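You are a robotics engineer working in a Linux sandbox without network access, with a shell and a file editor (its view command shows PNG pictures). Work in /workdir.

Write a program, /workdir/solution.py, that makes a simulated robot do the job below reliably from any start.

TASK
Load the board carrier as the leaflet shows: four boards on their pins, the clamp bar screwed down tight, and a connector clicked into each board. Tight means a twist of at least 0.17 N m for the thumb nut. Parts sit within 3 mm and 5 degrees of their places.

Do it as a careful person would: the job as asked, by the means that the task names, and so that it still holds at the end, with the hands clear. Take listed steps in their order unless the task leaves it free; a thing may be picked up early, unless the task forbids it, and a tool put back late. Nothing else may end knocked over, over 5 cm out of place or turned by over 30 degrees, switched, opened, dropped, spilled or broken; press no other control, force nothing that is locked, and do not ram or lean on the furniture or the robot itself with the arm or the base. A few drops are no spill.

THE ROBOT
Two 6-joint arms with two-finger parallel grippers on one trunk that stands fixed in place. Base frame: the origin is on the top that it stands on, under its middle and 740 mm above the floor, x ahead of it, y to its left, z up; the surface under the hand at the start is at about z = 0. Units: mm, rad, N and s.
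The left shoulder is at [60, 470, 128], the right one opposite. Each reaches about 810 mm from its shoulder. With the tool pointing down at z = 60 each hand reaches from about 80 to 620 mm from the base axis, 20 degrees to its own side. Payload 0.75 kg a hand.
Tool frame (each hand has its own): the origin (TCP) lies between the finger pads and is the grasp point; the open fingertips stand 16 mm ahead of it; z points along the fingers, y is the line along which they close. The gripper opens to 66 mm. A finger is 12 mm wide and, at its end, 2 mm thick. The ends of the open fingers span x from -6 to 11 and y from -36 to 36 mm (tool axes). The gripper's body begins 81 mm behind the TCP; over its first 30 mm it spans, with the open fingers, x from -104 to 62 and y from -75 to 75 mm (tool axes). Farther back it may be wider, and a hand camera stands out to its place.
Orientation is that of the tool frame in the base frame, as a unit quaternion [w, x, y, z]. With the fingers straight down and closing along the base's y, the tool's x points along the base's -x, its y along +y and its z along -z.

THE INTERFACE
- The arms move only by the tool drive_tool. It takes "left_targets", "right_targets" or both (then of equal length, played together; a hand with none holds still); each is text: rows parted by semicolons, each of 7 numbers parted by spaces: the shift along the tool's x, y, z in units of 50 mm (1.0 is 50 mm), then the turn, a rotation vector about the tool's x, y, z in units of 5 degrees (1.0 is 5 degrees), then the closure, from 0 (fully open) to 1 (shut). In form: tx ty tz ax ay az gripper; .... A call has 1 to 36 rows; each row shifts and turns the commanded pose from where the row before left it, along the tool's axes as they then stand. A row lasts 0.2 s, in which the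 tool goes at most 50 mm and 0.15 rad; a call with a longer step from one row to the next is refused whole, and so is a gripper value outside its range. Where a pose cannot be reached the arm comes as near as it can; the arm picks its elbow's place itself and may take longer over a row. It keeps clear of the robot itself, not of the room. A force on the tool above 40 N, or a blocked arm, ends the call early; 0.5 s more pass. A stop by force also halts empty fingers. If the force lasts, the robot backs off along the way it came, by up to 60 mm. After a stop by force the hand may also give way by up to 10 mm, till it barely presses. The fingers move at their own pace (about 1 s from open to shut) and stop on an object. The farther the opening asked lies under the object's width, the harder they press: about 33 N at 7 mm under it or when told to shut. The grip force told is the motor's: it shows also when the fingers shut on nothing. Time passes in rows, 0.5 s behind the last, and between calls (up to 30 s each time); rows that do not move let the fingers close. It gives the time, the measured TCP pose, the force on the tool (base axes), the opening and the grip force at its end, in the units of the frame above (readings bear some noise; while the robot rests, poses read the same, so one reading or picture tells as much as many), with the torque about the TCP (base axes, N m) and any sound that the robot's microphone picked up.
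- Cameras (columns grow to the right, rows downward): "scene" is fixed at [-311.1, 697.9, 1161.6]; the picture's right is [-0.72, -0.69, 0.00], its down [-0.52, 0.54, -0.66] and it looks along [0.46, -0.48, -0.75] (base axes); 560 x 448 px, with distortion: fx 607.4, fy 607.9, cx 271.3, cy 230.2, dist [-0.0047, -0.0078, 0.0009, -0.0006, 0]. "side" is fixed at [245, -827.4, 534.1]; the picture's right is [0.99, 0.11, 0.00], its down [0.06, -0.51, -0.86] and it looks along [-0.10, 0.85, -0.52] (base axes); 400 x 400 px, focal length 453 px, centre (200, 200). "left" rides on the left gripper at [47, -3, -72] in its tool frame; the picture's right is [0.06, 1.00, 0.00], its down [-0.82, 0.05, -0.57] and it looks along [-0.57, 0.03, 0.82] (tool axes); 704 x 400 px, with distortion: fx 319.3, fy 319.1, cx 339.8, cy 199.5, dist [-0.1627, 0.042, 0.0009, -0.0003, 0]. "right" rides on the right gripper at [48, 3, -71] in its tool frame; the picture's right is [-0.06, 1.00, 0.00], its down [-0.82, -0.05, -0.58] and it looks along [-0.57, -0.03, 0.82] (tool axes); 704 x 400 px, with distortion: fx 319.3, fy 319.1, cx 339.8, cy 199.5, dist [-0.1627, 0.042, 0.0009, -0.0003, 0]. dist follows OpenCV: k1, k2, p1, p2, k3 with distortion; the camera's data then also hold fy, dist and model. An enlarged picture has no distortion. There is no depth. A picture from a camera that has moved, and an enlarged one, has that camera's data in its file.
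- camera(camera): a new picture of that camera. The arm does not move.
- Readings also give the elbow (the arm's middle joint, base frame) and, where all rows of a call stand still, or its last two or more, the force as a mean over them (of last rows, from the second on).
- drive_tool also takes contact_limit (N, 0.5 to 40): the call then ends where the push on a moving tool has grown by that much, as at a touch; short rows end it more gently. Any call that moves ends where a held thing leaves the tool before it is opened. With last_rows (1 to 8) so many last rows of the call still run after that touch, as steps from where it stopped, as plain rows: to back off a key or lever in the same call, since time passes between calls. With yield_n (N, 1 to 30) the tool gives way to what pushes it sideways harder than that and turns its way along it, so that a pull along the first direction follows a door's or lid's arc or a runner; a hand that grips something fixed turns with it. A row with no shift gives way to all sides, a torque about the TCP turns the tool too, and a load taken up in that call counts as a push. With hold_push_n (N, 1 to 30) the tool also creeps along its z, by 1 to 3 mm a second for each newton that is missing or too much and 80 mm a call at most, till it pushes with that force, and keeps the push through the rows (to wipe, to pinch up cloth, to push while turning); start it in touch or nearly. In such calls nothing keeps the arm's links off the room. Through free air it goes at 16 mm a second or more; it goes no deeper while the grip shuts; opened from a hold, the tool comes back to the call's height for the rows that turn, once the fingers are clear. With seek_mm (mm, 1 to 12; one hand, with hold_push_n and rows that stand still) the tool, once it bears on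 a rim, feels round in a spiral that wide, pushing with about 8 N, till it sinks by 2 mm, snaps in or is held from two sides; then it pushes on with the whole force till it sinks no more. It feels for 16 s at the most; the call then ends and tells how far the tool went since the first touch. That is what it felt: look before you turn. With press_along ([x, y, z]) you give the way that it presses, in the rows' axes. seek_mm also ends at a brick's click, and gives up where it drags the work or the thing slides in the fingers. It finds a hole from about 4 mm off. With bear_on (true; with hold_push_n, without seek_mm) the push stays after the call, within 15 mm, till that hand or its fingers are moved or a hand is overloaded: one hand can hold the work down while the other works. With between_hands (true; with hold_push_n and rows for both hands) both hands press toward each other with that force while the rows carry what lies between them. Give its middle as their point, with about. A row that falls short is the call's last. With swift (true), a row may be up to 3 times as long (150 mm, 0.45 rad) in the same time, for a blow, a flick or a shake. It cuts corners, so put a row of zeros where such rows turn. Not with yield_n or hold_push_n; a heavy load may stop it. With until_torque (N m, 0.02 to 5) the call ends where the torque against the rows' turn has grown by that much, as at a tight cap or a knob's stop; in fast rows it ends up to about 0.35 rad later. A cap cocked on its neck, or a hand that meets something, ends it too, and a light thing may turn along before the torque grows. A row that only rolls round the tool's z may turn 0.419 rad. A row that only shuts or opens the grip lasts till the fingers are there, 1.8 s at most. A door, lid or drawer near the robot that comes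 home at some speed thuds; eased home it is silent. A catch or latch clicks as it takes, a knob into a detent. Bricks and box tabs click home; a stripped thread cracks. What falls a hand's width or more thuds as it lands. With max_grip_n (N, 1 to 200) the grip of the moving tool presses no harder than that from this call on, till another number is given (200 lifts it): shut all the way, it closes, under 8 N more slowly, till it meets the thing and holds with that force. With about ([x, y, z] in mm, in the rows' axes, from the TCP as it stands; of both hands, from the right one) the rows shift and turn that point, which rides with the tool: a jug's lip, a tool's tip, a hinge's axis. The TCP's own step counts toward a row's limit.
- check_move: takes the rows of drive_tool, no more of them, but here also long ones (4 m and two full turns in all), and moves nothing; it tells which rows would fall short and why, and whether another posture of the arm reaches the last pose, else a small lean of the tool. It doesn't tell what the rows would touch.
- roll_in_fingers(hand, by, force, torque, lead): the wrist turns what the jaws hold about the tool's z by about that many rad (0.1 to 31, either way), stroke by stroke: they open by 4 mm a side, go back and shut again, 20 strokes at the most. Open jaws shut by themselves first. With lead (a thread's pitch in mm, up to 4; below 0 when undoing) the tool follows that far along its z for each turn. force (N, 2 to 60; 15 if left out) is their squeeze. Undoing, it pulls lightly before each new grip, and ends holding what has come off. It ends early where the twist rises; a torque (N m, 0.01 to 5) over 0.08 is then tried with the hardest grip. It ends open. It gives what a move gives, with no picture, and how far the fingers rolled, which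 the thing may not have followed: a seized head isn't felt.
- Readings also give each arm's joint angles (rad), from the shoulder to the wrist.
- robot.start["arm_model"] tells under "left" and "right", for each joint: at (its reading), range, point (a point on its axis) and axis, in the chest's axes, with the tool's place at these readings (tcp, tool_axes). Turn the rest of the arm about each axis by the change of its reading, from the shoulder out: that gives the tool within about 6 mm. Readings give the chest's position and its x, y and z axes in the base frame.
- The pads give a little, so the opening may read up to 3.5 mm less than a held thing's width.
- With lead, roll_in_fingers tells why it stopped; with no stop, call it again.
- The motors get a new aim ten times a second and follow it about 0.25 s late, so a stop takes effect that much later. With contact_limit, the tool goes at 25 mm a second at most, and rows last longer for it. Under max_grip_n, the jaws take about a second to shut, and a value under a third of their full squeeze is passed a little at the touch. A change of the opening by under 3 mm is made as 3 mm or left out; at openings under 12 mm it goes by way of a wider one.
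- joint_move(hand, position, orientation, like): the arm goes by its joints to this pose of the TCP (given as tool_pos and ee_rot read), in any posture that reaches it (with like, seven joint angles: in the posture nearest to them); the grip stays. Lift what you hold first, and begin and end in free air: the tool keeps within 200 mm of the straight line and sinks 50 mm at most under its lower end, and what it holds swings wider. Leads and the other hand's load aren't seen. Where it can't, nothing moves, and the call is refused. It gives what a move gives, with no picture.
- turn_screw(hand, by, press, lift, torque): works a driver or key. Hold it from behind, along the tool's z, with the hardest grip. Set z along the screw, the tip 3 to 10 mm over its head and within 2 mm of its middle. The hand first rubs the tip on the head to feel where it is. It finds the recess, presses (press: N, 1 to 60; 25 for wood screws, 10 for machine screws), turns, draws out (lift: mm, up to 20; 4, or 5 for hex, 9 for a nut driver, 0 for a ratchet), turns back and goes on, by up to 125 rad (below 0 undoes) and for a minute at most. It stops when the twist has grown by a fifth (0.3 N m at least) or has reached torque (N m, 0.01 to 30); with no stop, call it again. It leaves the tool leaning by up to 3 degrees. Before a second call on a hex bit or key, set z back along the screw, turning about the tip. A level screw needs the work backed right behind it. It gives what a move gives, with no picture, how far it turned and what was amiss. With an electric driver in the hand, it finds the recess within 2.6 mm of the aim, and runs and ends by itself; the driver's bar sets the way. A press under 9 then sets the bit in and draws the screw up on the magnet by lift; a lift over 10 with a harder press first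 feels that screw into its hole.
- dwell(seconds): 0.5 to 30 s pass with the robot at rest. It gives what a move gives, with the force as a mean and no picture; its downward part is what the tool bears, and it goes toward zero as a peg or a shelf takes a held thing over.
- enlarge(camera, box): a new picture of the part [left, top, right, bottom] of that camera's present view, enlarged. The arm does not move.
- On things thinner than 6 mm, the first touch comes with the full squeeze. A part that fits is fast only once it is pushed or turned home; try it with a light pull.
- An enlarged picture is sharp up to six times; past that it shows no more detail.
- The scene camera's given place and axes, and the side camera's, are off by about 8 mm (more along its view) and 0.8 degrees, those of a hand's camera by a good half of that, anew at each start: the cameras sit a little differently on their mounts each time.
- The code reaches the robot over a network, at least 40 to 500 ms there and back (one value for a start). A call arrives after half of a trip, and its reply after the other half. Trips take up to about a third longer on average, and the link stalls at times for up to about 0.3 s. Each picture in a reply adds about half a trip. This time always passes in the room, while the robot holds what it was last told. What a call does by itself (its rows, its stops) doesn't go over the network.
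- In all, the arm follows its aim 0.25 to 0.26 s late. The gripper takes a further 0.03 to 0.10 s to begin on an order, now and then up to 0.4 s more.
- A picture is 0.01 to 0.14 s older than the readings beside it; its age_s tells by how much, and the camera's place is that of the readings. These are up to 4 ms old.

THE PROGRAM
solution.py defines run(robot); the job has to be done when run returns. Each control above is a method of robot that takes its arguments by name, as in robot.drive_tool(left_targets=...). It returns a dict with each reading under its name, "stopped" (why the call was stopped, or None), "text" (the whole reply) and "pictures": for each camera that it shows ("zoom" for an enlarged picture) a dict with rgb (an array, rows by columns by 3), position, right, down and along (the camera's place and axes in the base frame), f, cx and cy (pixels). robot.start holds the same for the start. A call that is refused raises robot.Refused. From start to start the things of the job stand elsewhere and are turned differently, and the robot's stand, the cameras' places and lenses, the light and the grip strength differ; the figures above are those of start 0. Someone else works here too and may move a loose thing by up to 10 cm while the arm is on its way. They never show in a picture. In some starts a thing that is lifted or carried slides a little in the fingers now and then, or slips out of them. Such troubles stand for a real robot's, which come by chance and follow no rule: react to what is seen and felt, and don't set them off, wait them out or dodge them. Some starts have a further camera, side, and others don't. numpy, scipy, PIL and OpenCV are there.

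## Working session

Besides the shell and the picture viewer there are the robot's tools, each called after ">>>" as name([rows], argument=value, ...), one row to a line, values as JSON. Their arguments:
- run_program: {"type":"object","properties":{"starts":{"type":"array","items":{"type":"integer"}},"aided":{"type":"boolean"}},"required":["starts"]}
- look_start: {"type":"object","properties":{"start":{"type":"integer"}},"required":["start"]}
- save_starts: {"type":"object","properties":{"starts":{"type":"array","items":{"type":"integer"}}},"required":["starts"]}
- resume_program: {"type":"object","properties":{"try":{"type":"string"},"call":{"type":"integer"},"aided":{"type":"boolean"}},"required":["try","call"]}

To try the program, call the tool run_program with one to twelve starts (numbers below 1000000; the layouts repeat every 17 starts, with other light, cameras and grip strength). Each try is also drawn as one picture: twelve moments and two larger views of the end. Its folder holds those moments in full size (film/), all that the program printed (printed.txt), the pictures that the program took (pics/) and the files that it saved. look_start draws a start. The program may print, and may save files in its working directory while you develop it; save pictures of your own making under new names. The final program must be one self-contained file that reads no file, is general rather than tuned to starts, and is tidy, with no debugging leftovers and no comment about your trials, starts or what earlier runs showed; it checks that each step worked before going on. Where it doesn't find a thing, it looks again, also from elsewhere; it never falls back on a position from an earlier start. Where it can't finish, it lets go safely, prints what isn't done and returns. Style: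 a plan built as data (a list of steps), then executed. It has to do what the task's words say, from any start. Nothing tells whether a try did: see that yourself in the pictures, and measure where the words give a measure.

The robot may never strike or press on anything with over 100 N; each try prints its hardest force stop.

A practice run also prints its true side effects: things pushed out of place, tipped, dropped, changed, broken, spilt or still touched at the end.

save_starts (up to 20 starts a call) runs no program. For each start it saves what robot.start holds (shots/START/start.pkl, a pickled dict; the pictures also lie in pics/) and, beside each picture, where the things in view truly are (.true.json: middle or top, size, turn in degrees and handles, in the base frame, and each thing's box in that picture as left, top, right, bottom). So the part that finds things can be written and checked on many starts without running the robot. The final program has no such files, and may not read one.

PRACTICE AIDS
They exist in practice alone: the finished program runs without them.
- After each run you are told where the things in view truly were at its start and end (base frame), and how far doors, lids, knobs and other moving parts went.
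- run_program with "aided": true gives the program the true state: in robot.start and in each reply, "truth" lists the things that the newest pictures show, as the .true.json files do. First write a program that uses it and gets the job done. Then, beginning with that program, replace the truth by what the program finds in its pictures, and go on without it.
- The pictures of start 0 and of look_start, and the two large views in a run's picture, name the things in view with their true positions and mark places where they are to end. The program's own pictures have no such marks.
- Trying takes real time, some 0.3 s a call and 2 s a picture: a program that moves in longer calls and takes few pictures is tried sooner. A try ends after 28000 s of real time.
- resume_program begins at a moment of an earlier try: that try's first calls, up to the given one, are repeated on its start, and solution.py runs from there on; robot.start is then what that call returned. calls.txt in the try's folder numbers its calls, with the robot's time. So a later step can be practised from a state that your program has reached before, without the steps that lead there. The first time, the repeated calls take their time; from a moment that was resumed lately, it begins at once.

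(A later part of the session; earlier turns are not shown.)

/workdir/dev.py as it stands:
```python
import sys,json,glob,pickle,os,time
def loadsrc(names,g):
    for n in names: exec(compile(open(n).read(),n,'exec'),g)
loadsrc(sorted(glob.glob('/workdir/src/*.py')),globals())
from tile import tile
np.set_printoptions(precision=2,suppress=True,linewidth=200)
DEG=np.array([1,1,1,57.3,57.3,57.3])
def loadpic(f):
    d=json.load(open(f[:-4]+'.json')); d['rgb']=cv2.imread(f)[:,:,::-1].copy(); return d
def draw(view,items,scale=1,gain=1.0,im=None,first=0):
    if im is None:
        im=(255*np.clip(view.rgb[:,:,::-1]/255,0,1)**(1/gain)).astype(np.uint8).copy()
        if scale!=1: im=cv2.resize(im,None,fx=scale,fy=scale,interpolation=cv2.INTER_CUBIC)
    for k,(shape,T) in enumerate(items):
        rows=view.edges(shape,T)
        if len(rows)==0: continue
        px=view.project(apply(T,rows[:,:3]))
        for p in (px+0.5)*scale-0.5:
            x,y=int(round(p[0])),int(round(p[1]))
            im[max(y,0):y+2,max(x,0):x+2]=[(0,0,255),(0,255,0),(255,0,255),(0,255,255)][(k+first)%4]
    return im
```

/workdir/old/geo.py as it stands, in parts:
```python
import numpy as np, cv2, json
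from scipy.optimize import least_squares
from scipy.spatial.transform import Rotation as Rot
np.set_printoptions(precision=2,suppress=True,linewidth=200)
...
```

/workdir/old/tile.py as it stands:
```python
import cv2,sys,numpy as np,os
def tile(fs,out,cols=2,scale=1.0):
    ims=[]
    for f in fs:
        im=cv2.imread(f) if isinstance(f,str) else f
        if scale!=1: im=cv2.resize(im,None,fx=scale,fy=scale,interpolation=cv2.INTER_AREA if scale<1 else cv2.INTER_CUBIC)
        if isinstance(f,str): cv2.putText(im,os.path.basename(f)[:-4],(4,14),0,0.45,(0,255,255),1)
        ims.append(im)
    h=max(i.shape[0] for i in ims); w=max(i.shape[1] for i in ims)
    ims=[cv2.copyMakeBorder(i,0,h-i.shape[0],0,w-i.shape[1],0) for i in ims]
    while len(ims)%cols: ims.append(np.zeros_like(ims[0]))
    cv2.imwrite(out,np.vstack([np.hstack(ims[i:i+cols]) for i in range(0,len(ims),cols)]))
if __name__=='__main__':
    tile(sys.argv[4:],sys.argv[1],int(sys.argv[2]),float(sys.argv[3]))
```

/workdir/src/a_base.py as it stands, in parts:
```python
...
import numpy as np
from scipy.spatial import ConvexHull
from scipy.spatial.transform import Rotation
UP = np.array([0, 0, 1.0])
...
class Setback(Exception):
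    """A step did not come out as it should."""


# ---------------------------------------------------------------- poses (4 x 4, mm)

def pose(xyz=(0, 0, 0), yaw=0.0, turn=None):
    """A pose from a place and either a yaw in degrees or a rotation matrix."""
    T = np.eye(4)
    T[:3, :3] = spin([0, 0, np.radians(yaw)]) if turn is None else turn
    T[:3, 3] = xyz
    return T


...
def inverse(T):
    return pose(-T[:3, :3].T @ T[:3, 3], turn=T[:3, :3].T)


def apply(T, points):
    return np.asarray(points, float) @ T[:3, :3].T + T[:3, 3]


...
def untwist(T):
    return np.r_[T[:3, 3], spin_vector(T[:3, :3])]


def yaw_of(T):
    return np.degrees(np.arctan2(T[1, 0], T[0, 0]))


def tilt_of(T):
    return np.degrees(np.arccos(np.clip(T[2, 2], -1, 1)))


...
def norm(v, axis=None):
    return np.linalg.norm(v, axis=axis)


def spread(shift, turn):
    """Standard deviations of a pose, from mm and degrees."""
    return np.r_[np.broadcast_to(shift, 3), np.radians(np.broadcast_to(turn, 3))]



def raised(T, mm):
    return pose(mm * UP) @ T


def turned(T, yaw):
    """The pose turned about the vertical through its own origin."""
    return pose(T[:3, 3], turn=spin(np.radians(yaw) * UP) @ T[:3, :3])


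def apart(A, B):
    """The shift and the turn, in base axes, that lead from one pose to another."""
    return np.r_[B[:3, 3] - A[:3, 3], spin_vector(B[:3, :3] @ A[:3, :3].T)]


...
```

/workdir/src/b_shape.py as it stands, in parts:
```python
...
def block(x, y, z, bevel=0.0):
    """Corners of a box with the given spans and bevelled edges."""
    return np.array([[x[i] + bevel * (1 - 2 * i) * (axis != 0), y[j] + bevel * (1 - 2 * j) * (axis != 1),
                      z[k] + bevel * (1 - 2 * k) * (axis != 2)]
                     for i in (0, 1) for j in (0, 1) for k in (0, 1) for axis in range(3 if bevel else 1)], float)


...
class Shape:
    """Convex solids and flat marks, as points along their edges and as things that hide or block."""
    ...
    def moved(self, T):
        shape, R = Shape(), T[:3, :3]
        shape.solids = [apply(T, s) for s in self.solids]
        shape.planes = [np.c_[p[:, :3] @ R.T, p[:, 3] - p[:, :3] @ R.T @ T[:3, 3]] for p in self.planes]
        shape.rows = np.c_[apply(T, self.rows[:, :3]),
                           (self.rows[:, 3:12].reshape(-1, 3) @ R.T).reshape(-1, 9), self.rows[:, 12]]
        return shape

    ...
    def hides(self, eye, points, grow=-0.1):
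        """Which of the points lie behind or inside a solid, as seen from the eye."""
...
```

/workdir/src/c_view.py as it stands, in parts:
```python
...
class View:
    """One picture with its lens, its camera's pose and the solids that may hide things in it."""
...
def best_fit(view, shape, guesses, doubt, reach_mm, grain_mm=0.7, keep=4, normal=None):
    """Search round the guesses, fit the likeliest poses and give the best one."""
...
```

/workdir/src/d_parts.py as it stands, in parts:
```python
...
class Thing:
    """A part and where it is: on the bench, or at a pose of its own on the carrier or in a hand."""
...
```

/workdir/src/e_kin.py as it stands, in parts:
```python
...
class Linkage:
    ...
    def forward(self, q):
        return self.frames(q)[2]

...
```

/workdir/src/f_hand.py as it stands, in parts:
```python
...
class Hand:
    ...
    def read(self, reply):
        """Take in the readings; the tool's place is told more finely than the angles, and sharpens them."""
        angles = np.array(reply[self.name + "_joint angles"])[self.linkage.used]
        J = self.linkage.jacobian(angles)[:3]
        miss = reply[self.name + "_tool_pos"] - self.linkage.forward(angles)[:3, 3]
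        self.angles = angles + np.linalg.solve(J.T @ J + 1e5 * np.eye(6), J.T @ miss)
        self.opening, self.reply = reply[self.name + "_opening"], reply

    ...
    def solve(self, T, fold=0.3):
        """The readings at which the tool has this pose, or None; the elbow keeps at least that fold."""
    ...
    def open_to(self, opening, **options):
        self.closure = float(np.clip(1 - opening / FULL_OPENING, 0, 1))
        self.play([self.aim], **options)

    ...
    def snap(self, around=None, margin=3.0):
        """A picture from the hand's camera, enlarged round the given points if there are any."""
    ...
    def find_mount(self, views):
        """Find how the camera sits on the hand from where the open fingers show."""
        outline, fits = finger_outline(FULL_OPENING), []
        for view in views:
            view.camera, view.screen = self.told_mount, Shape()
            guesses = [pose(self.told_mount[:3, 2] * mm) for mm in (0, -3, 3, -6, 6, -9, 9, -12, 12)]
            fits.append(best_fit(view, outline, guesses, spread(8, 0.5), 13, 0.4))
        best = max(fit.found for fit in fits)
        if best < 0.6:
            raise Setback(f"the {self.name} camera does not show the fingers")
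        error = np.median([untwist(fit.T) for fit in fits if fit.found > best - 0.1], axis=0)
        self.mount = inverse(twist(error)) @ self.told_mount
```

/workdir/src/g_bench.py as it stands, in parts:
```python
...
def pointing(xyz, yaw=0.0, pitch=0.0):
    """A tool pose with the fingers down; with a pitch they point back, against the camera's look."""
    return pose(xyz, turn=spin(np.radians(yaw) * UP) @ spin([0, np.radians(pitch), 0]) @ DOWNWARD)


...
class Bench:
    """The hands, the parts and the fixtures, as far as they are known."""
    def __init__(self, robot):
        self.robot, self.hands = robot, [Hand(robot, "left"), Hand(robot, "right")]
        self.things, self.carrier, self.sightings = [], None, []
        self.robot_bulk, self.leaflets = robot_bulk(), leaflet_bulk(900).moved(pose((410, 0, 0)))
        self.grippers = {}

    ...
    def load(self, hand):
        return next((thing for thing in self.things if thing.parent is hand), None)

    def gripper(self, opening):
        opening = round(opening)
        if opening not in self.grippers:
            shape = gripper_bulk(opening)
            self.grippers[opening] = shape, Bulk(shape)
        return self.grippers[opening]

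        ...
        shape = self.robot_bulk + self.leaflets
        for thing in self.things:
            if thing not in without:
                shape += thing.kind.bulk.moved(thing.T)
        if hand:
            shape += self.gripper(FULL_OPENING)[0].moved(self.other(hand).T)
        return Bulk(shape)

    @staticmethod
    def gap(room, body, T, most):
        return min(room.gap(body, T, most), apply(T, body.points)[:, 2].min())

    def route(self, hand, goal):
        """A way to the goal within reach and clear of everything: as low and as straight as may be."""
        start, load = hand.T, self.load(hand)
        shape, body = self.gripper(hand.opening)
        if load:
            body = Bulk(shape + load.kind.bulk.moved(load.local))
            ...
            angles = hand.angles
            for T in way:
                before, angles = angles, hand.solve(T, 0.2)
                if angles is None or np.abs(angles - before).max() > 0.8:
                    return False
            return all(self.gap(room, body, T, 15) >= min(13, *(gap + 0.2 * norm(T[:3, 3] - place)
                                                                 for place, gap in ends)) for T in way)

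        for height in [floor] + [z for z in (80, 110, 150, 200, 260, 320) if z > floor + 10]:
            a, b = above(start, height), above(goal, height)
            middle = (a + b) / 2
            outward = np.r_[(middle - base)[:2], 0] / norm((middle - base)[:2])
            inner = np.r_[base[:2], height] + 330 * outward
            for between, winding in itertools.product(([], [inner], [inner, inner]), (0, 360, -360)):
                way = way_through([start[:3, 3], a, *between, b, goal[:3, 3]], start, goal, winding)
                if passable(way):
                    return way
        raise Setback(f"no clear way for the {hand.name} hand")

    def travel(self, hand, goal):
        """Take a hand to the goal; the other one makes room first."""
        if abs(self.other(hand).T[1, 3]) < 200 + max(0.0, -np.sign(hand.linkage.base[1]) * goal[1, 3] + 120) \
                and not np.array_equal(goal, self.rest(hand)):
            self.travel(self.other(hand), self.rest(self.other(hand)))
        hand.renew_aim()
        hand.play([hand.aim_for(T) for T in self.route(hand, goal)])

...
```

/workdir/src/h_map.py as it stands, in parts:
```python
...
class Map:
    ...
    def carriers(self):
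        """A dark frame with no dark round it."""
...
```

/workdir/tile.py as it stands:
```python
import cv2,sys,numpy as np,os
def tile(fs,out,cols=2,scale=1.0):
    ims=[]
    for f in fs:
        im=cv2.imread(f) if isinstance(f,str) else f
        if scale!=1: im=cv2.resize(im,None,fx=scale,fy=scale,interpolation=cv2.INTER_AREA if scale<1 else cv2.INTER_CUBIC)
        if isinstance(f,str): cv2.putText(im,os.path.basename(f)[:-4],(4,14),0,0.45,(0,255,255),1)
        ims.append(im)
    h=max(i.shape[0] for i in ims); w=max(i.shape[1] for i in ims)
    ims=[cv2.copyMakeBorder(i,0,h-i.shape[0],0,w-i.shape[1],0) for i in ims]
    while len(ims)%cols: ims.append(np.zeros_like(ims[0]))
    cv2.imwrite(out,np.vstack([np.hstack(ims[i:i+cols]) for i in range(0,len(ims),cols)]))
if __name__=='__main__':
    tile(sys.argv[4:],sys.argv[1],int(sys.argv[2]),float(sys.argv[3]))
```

View /workdir/v/a.png

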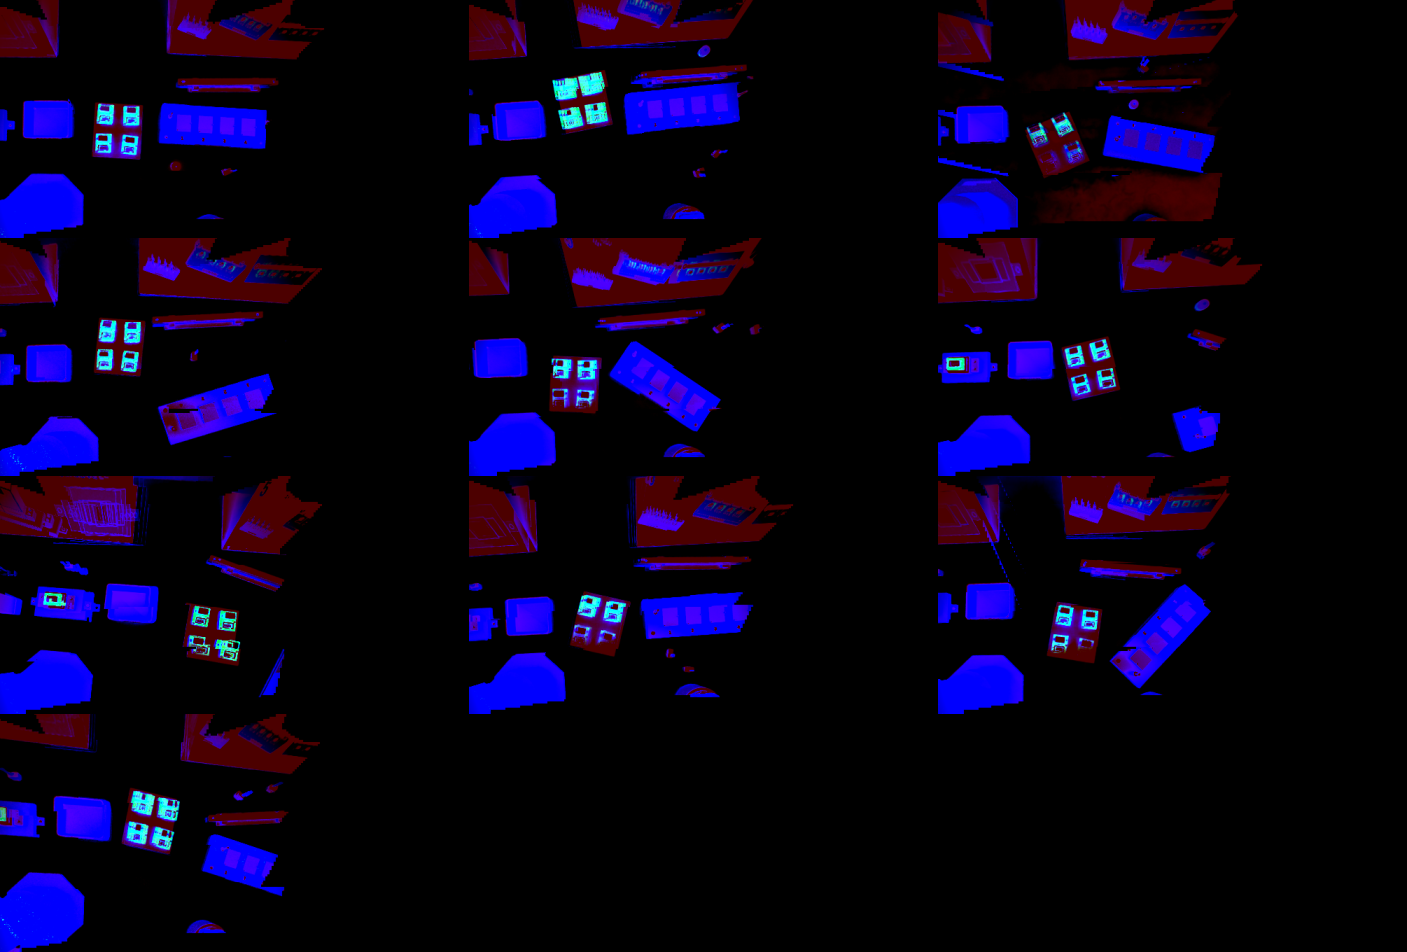

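```bash
cd /workdir && python3 - <<'E'
s=open('src/f_hand.py').read()
s=s.replace("for mm in (0, -3, 3, -6, 6, -9, 9, -12, 12)]\n            fits.append(best_fit(view, outline, guesses, spread(8, 0.5), 13, 0.4))",
 "for mm in sorted(range(-18, 19, 3), key=abs)]\n            fits.append(best_fit(view, outline, guesses, spread(8, 0.5), 18, 0.4))")
open('src/f_hand.py','w').write(s)
s=open('src/a_base.py').read()
s=s.replace("from scipy.spatial import ConvexHull","from scipy.optimize import least_squares\nfrom scipy.spatial import ConvexHull").replace("\n\n\n\ndef raised","\n\n\ndef raised")
open('src/a_base.py','w').write(s)
s=open('src/g_bench.py').read()
s=s.replace("""        for height in [floor] + [z for z in (80, 110, 150, 200, 260, 320) if z > floor + 10]:""",
"""        if norm(apart(start, goal)[:2]) > 45:
            floor = max(floor, 90)
        for height in [floor] + [z for z in (90, 120, 160, 210, 260, 320) if z > floor + 10]:""")
s=s.replace('''    @staticmethod
    def rest(hand):''','''    def viewpoints(self, hand, point, distance, swing=0.0, slants=(30, 42, 18, 52)):
        """Tool poses from which the hand's camera looks at the point, the handiest first."""
        bearing = np.degrees(np.arctan2(*(point - hand.linkage.base)[1::-1])) + swing
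        room, fixtures = self.room([self.load(hand)]), self.robot_bulk + self.leaflets
        for turn, slant in itertools.product((0, -30, 30, -60, 60, -90, 90, -130, 130, 180), slants):
            T = pointing((0, 0, 0), bearing + turn, 20 - slant)
            eye = point - distance * T[:3, :3] @ [-np.sin(np.radians(20)), 0, np.cos(np.radians(20))]
            T[:3, 3] = eye - T[:3, :3] @ hand.mount[:3, 3]
            if (hand.solve(T, 0.45) is not None and self.gap(room, self.gripper(hand.opening)[1], T, 30) >= 30
                    and not fixtures.hides(eye, np.array([point + 30 * UP]))[0]):
                yield T

    def visit(self, hand, goals):
        """Take the hand to the first of the goals that it finds a way to."""
        for goal in itertools.islice(goals, 6):
            try:
                return self.travel(hand, goal)
            except NoWay:
                continue
        raise NoWay(f"the {hand.name} hand finds no place to look from")

    def sight(self, view, thing, guesses, doubt, reach_mm, grain_mm=0.7, normal=UP, keep=4):
        """Fit a part to a picture, leaving out the edges that the fingers or other parts hide."""
        view.screen = view.fingers
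        for other in self.things:
            if other is not thing:
                view.screen += other.kind.bulk.moved(other.T)
        return best_fit(view, thing.kind.shape, guesses, doubt, reach_mm, grain_mm, keep, normal)

    @staticmethod
    def rest(hand):''').replace('raise Setback(f"no clear way','raise NoWay(f"no clear way')
s=s.replace("self.things, self.carrier, self.sightings = [], None, []","self.things, self.carrier = [], None")
open('src/g_bench.py','w').write(s)
s=open('src/a_base.py').read()
s=s.replace('''as it should."""
''','''as it should."""


class NoWay(Setback):
    """A hand cannot get to where it is wanted."""
''')
open('src/a_base.py','w').write(s)
E
cat > src/i_find.py <<'E'


# ---------------------------------------------------------------- finding the parts, and the arms' own errors

SURVEYS = (((170, 200, 0, 20), (215, 260, 0, 3), (265, 200, 0, -10), (310, 260, 0, -24), (230, 400, -90, 0)),
           ((240, 130, 60, 0), (300, 330, -150, 10), (300, 420, -30, -15), (190, 100, -50, -5)))


def survey(bench, round_number):
    """Pictures of the whole bench from high up, taken with shut fingers."""
    views = []
    for hand in bench.hands:
        side = np.sign(hand.linkage.base[1])
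        hand.open_to(0)
        for x, y, yaw, pitch in SURVEYS[round_number % len(SURVEYS)]:
            try:
                bench.travel(hand, pointing((x, side * y, 320), side * yaw, pitch))
                views.append(hand.snap())
            except NoWay:
                continue
        bench.travel(hand, bench.rest(hand))
    return views


def level_pose(T, level=0.0):
    return pose((T[0, 3], T[1, 3], level), yaw_of(T))


def calibrate(bench, sightings):
    """Choose the joints' offsets so that all pictures show the carrier in one place, flat on the bench."""
    measured = []
    for view, fit in sightings:
        local = inverse(view.camera) @ fit.T
        lever = np.block([[np.eye(3), np.cross(np.eye(3), inverse(local)[:3, 3]).T.T], [np.zeros((3, 3)), np.eye(3)]])
        noise = np.linalg.inv(fit.information + np.eye(6) * 1e-3) + lever @ np.diag(spread(1, 0.2) ** 2) @ lever.T
        measured.append((view, local, np.linalg.inv(np.linalg.cholesky(noise))))

    def misfit(values):
        carrier = pose((*values[12:14], 0), values[14])
        offsets = dict(zip(bench.hands, np.radians(values[:12]).reshape(2, 6)))
        return np.concatenate([weight @ untwist(inverse(carrier) @ view.hand.linkage.forward(
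            view.angles + offsets[view.hand]) @ view.hand.mount @ local) for view, local, weight in measured]
            + [values[:12] / np.tile([1.2, 1.5, 1.5, 3, 3, 3], 2)])

    T = bench.carrier.T
    best = least_squares(misfit, np.r_[np.degrees([hand.offsets for hand in bench.hands]).ravel(), T[:2, 3], yaw_of(T)],
                         loss="soft_l1", f_scale=2)
    for hand, offsets in zip(bench.hands, np.radians(best.x[:12]).reshape(2, 6)):
        hand.offsets = offsets
    bench.carrier.put(pose((*best.x[12:14], 0), best.x[14]))
    return np.abs(best.fun[:-12]).max()


def sight_carrier(bench, hand, swing, rough):
    """Look at the whole carrier; rough means that the hand's own error is not known yet."""
    T = bench.carrier.T
    bench.visit(hand, bench.viewpoints(hand, apply(T, [0, 0, 25]), 370, swing, (30, 42, 52) if swing else (24, 36, 48)))
    view = hand.snap(apply(T, CARRIER.bulk.corners), 55 if rough else 20)
    yaws, heights = (range(-8, 9, 2), (0, -14, 14, -28, 28)) if rough else ((0, -2, 2, -4, 4), (0, -8, 8))
    fits = []
    for flip in (0, 180):
        guesses = [pose((view.eye - T[:3, 3]) * mm / 370) @ turned(T, flip + yaw) for yaw in yaws for mm in heights]
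        fits.append(bench.sight(view, bench.carrier, guesses, spread(30, 4), 60 if rough else 25, 1.8, None))
    return view, max(fits, key=lambda fit: fit.found)


def find_carrier(bench, views):
    """Find the carrier, and from it the error of both arms."""
    leads = [(score, T, hand) for hand in bench.hands
             for score, T in Map([view for view in views if view.hand is hand], 20).carriers()]
    for _, T, first in sorted(leads, key=lambda lead: -lead[0])[:3]:
        bench.carrier = Thing(CARRIER, T)
        bench.things, sightings = [bench.carrier], []
        for hand in (first, bench.other(first)):
            count = 0
            for swing in (0, 55, -55, 25, -25):
                try:
                    view, fit = sight_carrier(bench, hand, swing, count == 0)
                except NoWay:
                    continue
                if fit.found > 0.5:
                    if not sightings:
                        bench.carrier.put(level_pose(fit.T))
                    sightings.append((view, fit))
                    worst, count = calibrate(bench, sightings), count + 1
                if count == 3 or (swing and not sightings):
                    break
            if count < 2:
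                break
        else:
            if worst < 8:
                return
    raise Setback("the carrier was not found")
E
cat >> dev.py <<'E'
LOG=[]
def watch(save=True,quiet=False):
    """log every sight() with an overlay"""
    old=Bench.sight
    def sight(self,view,thing,guesses,*a,**k):
        t=time.time(); fit=old(self,view,thing,guesses,*a,**k); n=len(LOG); LOG.append(n)
        who=sys._getframe(1).f_code.co_name
        if not hasattr(view,'n'): view.n=n; view.im=None; view.k=0
        if not quiet: print(f"{n:3d} {who[:9]} {view.hand.name[0]} {thing.kind.name[:5]} f={fit.found:.2f} L={fit.length:.0f} at {fit.T[:3,3].round(1)} yaw {yaw_of(fit.T):.1f} tilt {tilt_of(fit.T):.1f} d {(apart(guesses[0],fit.T)*DEG).round(1)} {time.time()-t:.1f}s")
        if save:
            os.makedirs('o',exist_ok=True)
            view.im=draw(view,[(thing.kind.shape,fit.T)],im=view.im,first=view.k); view.k+=1
            cv2.imwrite(f'o/{view.n:03d}.jpg',view.im)
            d=dict(view.__dict__,rgb=cv2.imencode('.png',view.rgb.astype(np.uint8))[1],tone=None,maps={},hand=view.hand.name,im=None,screen=view.screen.solids,fingers=None)
            pickle.dump(dict(view=d,kind=thing.kind.name,T=fit.T,found=fit.found,guesses=guesses,a=a,k=k,who=who),open(f'o/{n:03d}.pkl','wb'))
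        return fit
    Bench.sight=sight
def reload_sight(f):
    D=pickle.load(open(f,'rb')); v=View.__new__(View); v.__dict__.update(D['view'])
    v.rgb=cv2.imdecode(v.rgb,1).astype(np.float32); v.tone=cv2.GaussianBlur(np.sqrt(v.rgb+12)*16,(0,0),0.7); v.screen=Shape(v.screen,step=1000)
    D['view']=v; D['kind']={k.name:k for k in (CARRIER,BOARD,BAR,NUT,CONNECTOR)}[D['kind']]
    return D
E
cat > solution.py <<'E'
import sys; sys.path.insert(0,'/workdir')
from dev import *
import dev
def run(robot):
    watch(); t=time.time()
    oc=dev.calibrate
    def cal(b,s):
        w=oc(b,s); print('   worst %.1f'%w,np.degrees([h.offsets for h in b.hands]).round(1).tolist()); return w
    dev.calibrate=cal
    b=Bench(robot)
    for h in sorted(b.hands,key=lambda h:abs(h.T[1,3])): b.travel(h,b.rest(h))
    for h in b.hands: h.find_mount([h.plain,h.snap()])
    views=survey(b,0)
    out=[dict(v.__dict__,hand=v.hand.name,maps={},rgb=v.rgb.astype(np.uint8),tone=None,screen=None,fingers=None) for v in views]
    try: find_carrier(b,views)
    finally: pickle.dump(dict(views=out,start=robot.start,offsets=[h.offsets for h in b.hands],mounts=[h.mount for h in b.hands],carrier=b.carrier.T),open('log.pkl','wb'))
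    print(b.carrier.T[:3,3],yaw_of(b.carrier.T),time.time()-t)
E
python3 - <<'E'
import numpy as np
a=np.array([1.,2,3]);w=np.array([.3,-.2,.5])
print(np.cross(np.eye(3),a).T.T@w, np.cross(a,w))
E
```

```text
[ 1.6  0.4 -0.8] [ 1.6  0.4 -0.8]
```

```bash
cd /workdir && sed -i 's/\.T\.T\]/]/' src/i_find.py && python3 -c "import dev"
```

```text
(no output)
```

>>> run_program(starts=[20,25,26])

```text
start 20: the program crashed; ended at 198 s after 67 calls; force stops 0; side effects: none; picture: runs/014_start20/film.png
truly, at the start (base frame, mm): board carrier middle [245.0, -33.0, 31.0], turned 79.0 degrees; sensor board middle [204.0, 278.0, 17.0], turned -66.0 degrees; sensor board middle [231.0, 209.0, 17.0], turned -71.0 degrees; sensor board middle [282.0, 309.0, 17.0], turned -69.0 degrees; sensor board middle [309.0, 240.0, 17.0], turned -65.0 degrees; clamp bar middle [423.0, -2.0, 17.0], turned -90.0 degrees; sensor connector middle [272.0, -241.0, 19.0], turned -125.0 degrees; sensor connector middle [126.0, -260.0, 19.0], turned -7.0 degrees; sensor connector middle [473.0, 7.0, 19.0], turned -138.0 degrees; sensor connector middle [135.0, -305.0, 19.0], turned -62.0 degrees; thumb nut middle [369.0, 37.0, 7.0], turned -28.0 degrees; thumb nut middle [335.0, -285.0, 7.0], turned 60.0 degrees; bar rest middle [423.0, -2.0, 6.0], turned -90.0 degrees; board rest middle [256.0, 259.0, 6.0], turned -68.0 degrees; carrier leaflet middle [609.0, 16.0, 133.0], turned -88.0 degrees
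truly, at the end (base frame, mm): board carrier middle [245.0, -33.0, 31.0], turned 79.0 degrees; sensor board middle [204.0, 278.0, 17.0], turned -66.0 degrees; sensor board middle [231.0, 209.0, 17.0], turned -71.0 degrees; sensor board middle [282.0, 309.0, 17.0], turned -69.0 degrees; sensor board middle [309.0, 240.0, 17.0], turned -65.0 degrees; clamp bar middle [423.0, -2.0, 17.0], turned -90.0 degrees; sensor connector middle [272.0, -241.0, 19.0], turned -125.0 degrees; sensor connector middle [126.0, -260.0, 19.0], turned -7.0 degrees; sensor connector middle [473.0, 7.0, 19.0], turned -138.0 degrees; sensor connector middle [135.0, -305.0, 19.0], turned -62.0 degrees; thumb nut middle [369.0, 37.0, 7.0], turned -28.0 degrees; thumb nut middle [335.0, -285.0, 7.0], turned 60.0 degrees; red scrap tray middle [315.0, 460.0, 15.0], turned -90.0 degrees; scorched sensor plug middle [414.0, 630.0, 19.0], turned -84.0 degrees; board rest middle [256.0, 259.0, 6.0], turned -68.0 degrees; sensor unit leaflet middle [604.0, 660.0, 133.0], turned -90.0 degrees
1.8  2.4 -0.2] 0.2s
 17 sight_car l carri f=0.53 L=1628 at [244.4 -40.6   4.9] yaw -100.5 tilt 7.9 d [-2.6 -7.3  4.9 -3.1  7.3 -0.3] 0.1s
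   worst 9.5 [[0.0, -0.6, 0.3, 0.4, -1.7, -1.1], [-0.0, 0.0, 0.0, 0.0, 0.0, 0.0]]
 18 sight_car r carri f=0.64 L=2101 at [248.7 -32.    2.3] yaw 78.1 tilt 0.2 d [-1.5 -1.4  2.3  0.1 -0.2  6.7] 0.2s
 19 sight_car r carri f=0.65 L=2715 at [246.9 -33.5   5.4] yaw -101.9 tilt 5.1 d [-3.3 -2.8  5.4  0.1  5.1  6.7] 0.2s
   worst 12.3 [[20.4, 0.8, -1.6, 0.5, -1.5, -2.5], [10.7, 20.8, -27.9, 7.1, 11.8, 213.3]]
 20 sight_car r carri f=0.04 L=4586 at [ 64.1 -95.9 -25.3] yaw 56.9 tilt 4.7 d [  3.3 -21.6 -25.3  -3.2  -3.4  -0.6] 0.3s
 21 sight_car r carri f=0.08 L=4564 at [ 60.5 -93.6 -25.4] yaw -121.5 tilt 5.0 d [ -0.3 -19.2 -25.4  -1.9  -4.6   0.9] 0.2s
 22 sight_car r carri f=0.07 L=3028 at [ 66.6 -91.7 -16.2] yaw 54.3 tilt 1.9 d [  5.8 -17.3 -16.2  -0.9  -1.7  -3.3] 0.2s
 23 sight_car r carri f=0.06 L=3004 at [ 66.  -90.6   4.2] yaw -125.8 tilt 2.6 d [  5.2 -16.2   4.2  -2.5  -0.7  -3.4] 0.2s
 24 sight_car r carri f=0.04 L=3774 at [ 35.9 -77.6   1.2] yaw 56.8 tilt 1.1 d [-24.9  -3.2   1.2   0.8  -0.8  -0.7] 0.2s
 25 sight_car r carri f=0.03 L=3877 at [ 59.  -92.2   7.8] yaw -123.3 tilt 7.1 d [ -1.7 -17.8   7.8   7.1   0.8  -0.6] 0.2s
 26 sight_car r carri f=0.05 L=1931 at [ 60.8 -87.8   6.4] yaw 58.9 tilt 1.7 d [ -0.  -13.5   6.4   0.9   1.4   1.3] 0.2s
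 27 sight_car r carri f=0.05 L=2352 at [ 42.  -63.7 -19.6] yaw -126.4 tilt 5.6 d [-18.8  10.6 -19.6   5.6   0.4  -3.8] 0.2s
 28 sight_car l carri f=0.09 L=793 at [366.4 574.9 -19.1] yaw 92.8 tilt 0.7 d [ 68.5  15.5 -19.1  -0.5  -0.5   5.8] 0.2s
 29 sight_car l carri f=0.05 L=694 at [364.4 605.1 -22.4] yaw -86.9 tilt 3.6 d [ 66.5  45.8 -22.4  -0.   -3.6   6.1] 0.2s
 30 sight_car l carri f=0.09 L=2100 at [370.7 587.7   1.9] yaw 84.2 tilt 3.2 d [72.8 28.4  1.9 -1.8 -2.6 -2.8] 0.2s
 31 sight_car l carri f=0.10 L=2149 at [372.3 591.8  -5.7] yaw -94.9 tilt 2.6 d [74.3 32.5 -5.7 -1.  -2.4 -1.9] 0.2s
Traceback (most recent call last):
  File "solution.py", line 15, in run
    try: find_carrier(b,views)
         ~~~~~~~~~~~~^^^^^^^^^
  File "/workdir/src/i_find.py", line 93, in find_carrier
    raise Setback("the carrier was not found")
dev.Setback: the carrier was not found

start 25: the program crashed; ended at 126 s after 60 calls; force stops 0; side effects: none; picture: runs/014_start25/film.png
truly, at the start (base frame, mm): board carrier middle [145.0, -199.0, 31.0], turned 105.0 degrees; sensor board middle [245.0, 218.0, 17.0], turned -76.0 degrees; sensor board middle [261.0, 145.0, 17.0], turned -81.0 degrees; sensor board middle [327.0, 235.0, 17.0], turned -79.0 degrees; sensor board middle [343.0, 163.0, 17.0], turned -75.0 degrees; clamp bar middle [332.0, -223.0, 17.0], turned -110.0 degrees; sensor connector middle [474.0, -215.0, 19.0], turned -115.0 degrees; sensor connector middle [378.0, -418.0, 19.0], turned -161.0 degrees; sensor connector middle [503.0, -447.0, 19.0], turned 147.0 degrees; sensor connector middle [428.0, -409.0, 19.0], turned -121.0 degrees; thumb nut middle [464.0, -122.0, 7.0], turned 163.0 degrees; thumb nut middle [381.0, -509.0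, 7.0], turned 31.0 degrees; board rest middle [294.0, 190.0, 6.0], turned -78.0 degrees; bar rest middle [332.0, -223.0, 6.0], turned -110.0 degrees; carrier leaflet middle [618.0, -116.0, 133.0], turned -90.0 degrees; red scrap tray middle [315.0, 360.0, 15.0], turned -90.0 degrees
truly, at the end (base frame, mm): board carrier middle [145.0, -199.0, 31.0], turned 105.0 degrees; sensor board middle [245.0, 218.0, 17.0], turned -76.0 degrees; sensor board middle [261.0, 145.0, 17.0], turned -81.0 degrees; sensor board middle [327.0, 235.0, 17.0], turned -79.0 degrees; sensor board middle [343.0, 163.0, 17.0], turned -75.0 degrees; clamp bar middle [332.0, -223.0, 17.0], turned -110.0 degrees; sensor connector middle [474.0, -215.0, 19.0], turned -115.0 degrees; sensor connector middle [378.0, -418.0, 19.0], turned -161.0 degrees; sensor connector middle [503.0, -447.0, 19.0], turned 147.0 degrees; sensor connector middle [428.0, -409.0, 19.0], turned -121.0 degrees; thumb nut middle [464.0, -122.0, 7.0], turned 163.0 degrees; thumb nut middle [381.0, -509.0, 7.0], turned 31.0 degrees; red scrap tray middle [315.0, 360.0, 15.0], turned -90.0 degrees; board rest middle [294.0, 190.0, 6.0], turned -78.0 degrees; scorched sensor plug middle [414.0, 530.0, 19.0], turned -84.0 degrees; bar rest middle [332.0, -223.0, 6.0], turned -110.0 degrees
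  0.2 -0.5  0.1 -0.  -0.1] 0.2s
 15 sight_car l carri f=0.41 L=2199 at [ 154.4 -194.2   -1.9] yaw -73.8 tilt 3.9 d [-1.  -0.  -1.9 -0.3  3.9 -0.2] 0.2s
   worst 0.5 [[-0.0, 0.4, 0.3, -2.2, -0.1, -0.9], [0.0, 0.0, -0.0, 0.0, 0.0, 0.0]]
 16 sight_car l carri f=0.65 L=3504 at [ 152.9 -194.8   -0.2] yaw 106.1 tilt 0.2 d [-0.6 -0.  -0.2  0.2 -0.   0. ] 0.2s
 17 sight_car l carri f=0.49 L=3440 at [ 152.8 -194.8   -0.4] yaw -74.0 tilt 0.3 d [-0.7 -0.  -0.4  0.3  0.1 -0. ] 0.2s
   worst 0.7 [[-0.0, 0.7, -0.0, -2.0, 0.0, -1.5], [-0.0, 0.0, 0.0, -0.0, -0.0, 0.0]]
 18 sight_car r carri f=0.73 L=3023 at [ 146.4 -188.2    3.2] yaw 104.2 tilt 2.4 d [-4.5  8.   3.2  1.4 -1.9  6.8] 0.3s
 19 sight_car r carri f=0.64 L=3051 at [ 145.6 -188.4    3.9] yaw -75.8 tilt 2.8 d [-5.2  7.8  3.9  0.5  2.7  6.9] 0.3s
   worst 0.8 [[1.4, 0.7, -0.1, -1.9, 0.1, -1.7], [-0.3, 0.6, -0.4, 1.3, 1.8, 0.5]]
 20 sight_car r carri f=0.72 L=3052 at [ 133.8 -193.6    3.4] yaw 103.7 tilt 2.9 d [0.5 4.8 3.4 0.3 2.8 0. ] 0.2s
 21 sight_car r carri f=0.49 L=2351 at [ 133.  -193.     2.4] yaw -76.3 tilt 5.1 d [-0.3  5.4  2.4  0.6  5.1 -0. ] 0.2s
   worst 10.8 [[0.9, 1.4, -1.1, -2.1, 0.3, -1.2], [0.4, -0.9, 0.6, -0.3, 1.1, -0.4]]
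 22 sight_car r carri f=0.66 L=4345 at [ 142.1 -198.5    2.3] yaw 105.0 tilt 0.7 d [ 0.2  2.3  2.3  0.4 -0.5  0.3] 0.2s
 23 sight_car r carri f=0.47 L=4371 at [ 141.5 -198.6    3. ] yaw -75.0 tilt 0.3 d [-0.4  2.1  3.   0.2 -0.2  0.2] 0.2s
   worst 8.3 [[1.1, 1.4, -1.2, -2.1, 0.3, -1.1], [-0.1, -0.8, 0.6, 0.1, 1.3, -0.5]]
 24 sight_car l carri f=0.21 L=4508 at [321.2 480.8  -7.9] yaw 91.7 tilt 4.7 d [23.4 34.  -7.9  2.9 -3.6  4.6] 0.3s
 25 sight_car l carri f=0.19 L=4470 at [319.3 478.    2.9] yaw -89.1 tilt 6.3 d [21.6 31.1  2.9 -0.2 -6.3  3.9] 0.3s
 26 sight_car l carri f=0.20 L=3602 at [317.7 412.1  -7.6] yaw 92.7 tilt 6.1 d [ 20.  -34.8  -7.6   2.3   5.6   5.8] 0.3s
 27 sight_car l carri f=0.19 L=3624 at [321.7 480.9 -18.3] yaw -86.4 tilt 5.1 d [ 24.   34.  -18.3   4.9  -1.5   6.5] 0.3s
Traceback (most recent call last):
  File "solution.py", line 15, in run
    try: find_carrier(b,views)
         ~~~~~~~~~~~~^^^^^^^^^
  File "/workdir/src/i_find.py", line 93, in find_carrier
    raise Setback("the carrier was not found")
dev.Setback: the carrier was not found

start 26: the program ran to its end; ended at 83 s after 43 calls; force stops 0; side effects: none; picture: runs/014_start26/film.png
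truly, at the start (base frame, mm): board carrier middle [180.0, -194.0, 31.0], turned 156.0 degrees; sensor board middle [214.0, 69.0, 17.0], turned -93.0 degrees; sensor board middle [207.0, -5.0, 17.0], turned -98.0 degrees; sensor board middle [297.0, 61.0, 17.0], turned -96.0 degrees; sensor board middle [291.0, -13.0, 17.0], turned -92.0 degrees; clamp bar middle [427.0, -117.0, 17.0], turned -106.0 degrees; sensor connector middle [407.0, -357.0, 19.0], turned -17.0 degrees; sensor connector middle [217.0, -390.0, 19.0], turned -129.0 degrees; sensor connector middle [289.0, -389.0, 19.0], turned -33.0 degrees; sensor connector middle [378.0, -449.0, 19.0], turned -98.0 degrees; thumb nut middle [516.0, -484.0, 7.0], turned -138.0 degrees; thumb nut middle [336.0, -581.0, 7.0], turned 92.0 degrees; scorched sensor plug middle [414.0, 430.0, 19.0], turned -84.0 degrees; sensor unit leaflet middle [604.0, 460.0, 133.0], turned -90.0 degrees; red scrap tray middle [315.0, 260.0, 15.0], turned -90.0 degrees; carrier leaflet middle [605.0, -234.0, 133.0], turned -90.0 degrees
truly, at the end (base frame, mm): board carrier middle [180.0, -194.0, 31.0], turned 156.0 degrees; sensor board middle [214.0, 69.0, 17.0], turned -93.0 degrees; sensor board middle [207.0, -5.0, 17.0], turned -98.0 degrees; sensor board middle [297.0, 61.0, 17.0], turned -96.0 degrees; sensor board middle [291.0, -13.0, 17.0], turned -92.0 degrees; clamp bar middle [427.0, -117.0, 17.0], turned -106.0 degrees; sensor connector middle [407.0, -357.0, 19.0], turned -17.0 degrees; sensor connector middle [217.0, -390.0, 19.0], turned -129.0 degrees; sensor connector middle [289.0, -389.0, 19.0], turned -33.0 degrees; sensor connector middle [378.0, -449.0, 19.0], turned -98.0 degrees; thumb nut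 middle [516.0, -484.0, 7.0], turned -138.0 degrees; thumb nut middle [336.0, -581.0, 7.0], turned 92.0 degrees; board rest middle [252.0, 28.0, 6.0], turned -95.0 degrees; bar rest middle [427.0, -117.0, 6.0], turned -106.0 degrees; red scrap tray middle [315.0, 260.0, 15.0], turned -90.0 degrees; carrier leaflet middle [605.0, -234.0, 133.0], turned -90.0 degrees
  0 sight_car r carri f=0.58 L=2773 at [ 162.8 -186.1    3.8] yaw 157.0 tilt 2.6 d [-8.5 -3.4  3.8  2.   1.8 10. ] 0.3s
  1 sight_car r carri f=0.52 L=2819 at [ 162.9 -186.     2.9] yaw -23.0 tilt 2.3 d [-8.4 -3.4  2.9  1.7  1.5  9.9] 0.3s
   worst 0.0 [[0.0, 0.0, 0.0, 0.0, 0.0, 0.0], [-0.0, 0.2, 0.3, -2.5, 0.5, -0.1]]
  2 sight_car r carri f=0.67 L=2375 at [ 180.1 -198.6   -0.2] yaw 156.5 tilt 0.8 d [-0.2  1.4 -0.2  0.5  0.6 -0. ] 0.2s
  3 sight_car r carri f=0.48 L=2327 at [ 180.5 -196.4   -0.5] yaw -23.6 tilt 1.8 d [ 0.2  3.6 -0.5  0.7  1.7 -0.1] 0.2s
   worst 1.4 [[0.0, 0.0, 0.0, 0.0, 0.0, 0.0], [0.0, -0.7, 0.7, -2.8, 0.8, -0.3]]
  4 sight_car r carri f=0.71 L=2333 at [ 184.6 -202.9    2.7] yaw 156.5 tilt 1.3 d [ 5.4  1.5  2.7 -1.2 -0.7 -0.2] 0.2s
  5 sight_car r carri f=0.53 L=2221 at [ 186.3 -199.4    2.6] yaw -23.4 tilt 3.1 d [ 7.   5.1  2.6  2.1 -2.3 -0.1] 0.2s
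   worst 3.4 [[0.0, 0.0, 0.0, 0.0, 0.0, 0.0], [-0.0, -1.0, 1.1, -2.7, 0.3, 1.9]]
  6 sight_car l carri f=0.69 L=3433 at [ 156.5 -188.8    0.2] yaw 151.7 tilt 2.3 d [-26.4  14.    0.2   0.5   2.3   5.2] 0.3s
  7 sight_car l carri f=0.51 L=3463 at [ 156.4 -188.9   -0.1] yaw -28.4 tilt 2.5 d [-26.4  13.9  -0.1   0.5   2.4   5.1] 0.3s
   worst 3.5 [[1.0, 1.7, -2.4, -3.3, -0.1, 3.9], [0.9, -0.7, 0.9, -2.7, 0.1, 1.9]]
  8 sight_car l carri f=0.67 L=3480 at [ 180.4 -200.5    2.4] yaw 155.5 tilt 0.2 d [ 1.2 -1.6  2.4 -0.2  0.1  0.1] 0.2s
  9 sight_car l carri f=0.51 L=3426 at [ 180.4 -200.6    2.3] yaw -24.5 tilt 0.3 d [ 1.2 -1.6  2.3 -0.2  0.2  0.1] 0.2s
   worst 3.5 [[1.2, 1.4, -1.7, -3.5, -0.4, 4.0], [1.0, -0.6, 0.8, -2.7, 0.1, 1.9]]
 10 sight_car l carri f=0.72 L=4014 at [ 180.  -198.7    1.9] yaw 155.4 tilt 0.4 d [ 1.2 -0.3  1.9 -0.4  0.  -0. ] 0.2s
 11 sight_car l carri f=0.57 L=4008 at [ 180.1 -198.8    1.8] yaw -24.6 tilt 0.4 d [ 1.2 -0.3  1.8 -0.4  0.1 -0.1] 0.2s
   worst 3.5 [[1.8, 1.1, -1.2, -3.9, -0.5, 5.0], [1.4, -0.6, 0.8, -2.7, 0.1, 1.9]]
[ 176.69 -197.53    0.  ] 155.95089623901933 85.96508193016052
```

```bash
cd /workdir && head -24 runs/014_start20/printed.txt | cut -c1-150; python3 tile.py v/a.png 2 1.0 runs/014_start20/o/0{00,12,16,18}.jpg runs/014_start25/o/0{20,18}.jpg
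```

```text
  0 sight_car r carri f=0.64 L=2115 at [248.8 -32.    2.1] yaw 78.1 tilt 0.2 d [-2.4  0.7  2.1  0.2 -0.1  6.1] 0.3s
  1 sight_car r carri f=0.58 L=2339 at [247.  -33.3   5.2] yaw -101.9 tilt 5.2 d [-4.1 -0.7  5.2  0.1  5.2  6.1] 0.3s
   worst 0.0 [[0.0, 0.0, 0.0, 0.0, 0.0, 0.0], [0.0, 0.2, 0.1, 0.0, -0.1, 0.0]]
  2 sight_car r carri f=0.72 L=3467 at [249.  -33.2  -1.5] yaw 78.0 tilt 0.9 d [ 0.7 -0.7 -1.5 -0.4 -0.8 -0.1] 0.2s
  3 sight_car r carri f=0.53 L=3451 at [249.5 -33.1  -1.5] yaw -102.2 tilt 1.4 d [ 1.2 -0.6 -1.5  0.5  1.3 -0.3] 0.2s
   worst 2.3 [[0.0, 0.0, 0.0, 0.0, 0.0, 0.0], [0.0, 0.7, -0.5, 0.6, 0.2, 0.0]]
  4 sight_car r carri f=0.67 L=4310 at [242.4 -29.3  -1.3] yaw 78.2 tilt 0.4 d [-2.4 -0.1 -1.3 -0.1  0.4  0. ] 0.2s
  5 sight_car r carri f=0.48 L=4307 at [242.5 -29.3  -1.5] yaw -101.7 tilt 0.4 d [-2.4 -0.  -1.5 -0.1  0.4  0.1] 0.2s
   worst 1.9 [[0.0, 0.0, 0.0, 0.0, 0.0, 0.0], [-0.0, 0.5, -0.3, 0.5, 0.1, 0.2]]
  6 sight_car l carri f=0.69 L=2274 at [251.2 -15.8  -5.9] yaw 80.5 tilt 2.1 d [ 5.8 14.1 -5.9  1.5 -1.4 10.5] 0.2s
  7 sight_car l carri f=0.66 L=2264 at [250.2 -15.5  -4.4] yaw -99.6 tilt 4.2 d [ 4.7 14.4 -4.4  2.7  3.2 10.5] 0.2s
   worst 1.9 [[-0.3, -0.3, -0.3, 1.9, -0.4, -1.4], [0.9, 0.5, -0.3, 0.5, 0.1, 0.1]]
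  8 sight_car l carri f=0.67 L=3052 at [240.4 -21.   -3.5] yaw 79.2 tilt 1.7 d [ 1.8  6.2 -3.5  1.1  1.2  0.2] 0.2s
  9 sight_car l carri f=0.50 L=3154 at [240.1 -20.8  -2.8] yaw -100.8 tilt 1.7 d [ 1.6  6.4 -2.8  1.2  1.2  0.3] 0.2s
   worst 5.5 [[0.7, -0.5, 0.1, 1.0, -1.3, -0.7], [0.6, -0.0, 0.3, 0.4, -0.0, -0.2]]
 10 sight_car l carri f=0.71 L=2045 at [238.3 -37.8   7.1] yaw 79.0 tilt 3.2 d [-1.5 -7.5  7.1 -1.8  2.7 -0. ] 0.2s
 11 sight_car l carri f=0.54 L=1766 at [238.1 -37.9   6.5] yaw -101.0 tilt 3.8 d [-1.7 -7.6  6.5 -1.7  3.4 -0. ] 0.2s
   worst 9.4 [[0.8, -0.9, 0.8, 0.3, -1.7, -1.2], [0.3, 0.2, 0.0, 0.5, 0.0, -0.0]]
 12 sight_car l carri f=0.72 L=2337 at [244.7 -30.1  -1.5] yaw 78.5 tilt 2.1 d [  2.  -24.5  -1.5  -0.   -2.1  11.5] 0.2s
 13 sight_car l carri f=0.66 L=2115 at [243.6 -29.9   0.1] yaw -101.5 tilt 3.0 d [  0.9 -24.2   0.1   1.4   2.6  11.5] 0.2s
   worst 0.0 [[-0.0, -0.4, -0.3, 2.3, -0.5, 0.1], [-0.0, -0.0, -0.0, 0.0, -0.0, 0.0]]
 14 sight_car l carri f=0.65 L=3061 at [235.3 -21.9  -4.2] yaw 80.2 tilt 1.8 d [-1.2  8.7 -4.2  0.8  1.7  0.2] 0.2s
 15 sight_car l carri f=0.50 L=3165 at [234.9 -21.8  -3.1] yaw -99.8 tilt 1.8 d [-1.7  8.8 -3.1  0.9  1.6  0.2] 0.2s
   worst 6.7 [[0.0, 0.2, -0.9, 1.0, -1.2, -0.8], [0.0, -0.0, 0.0, -0.0, 0.0, 0.0]]
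```

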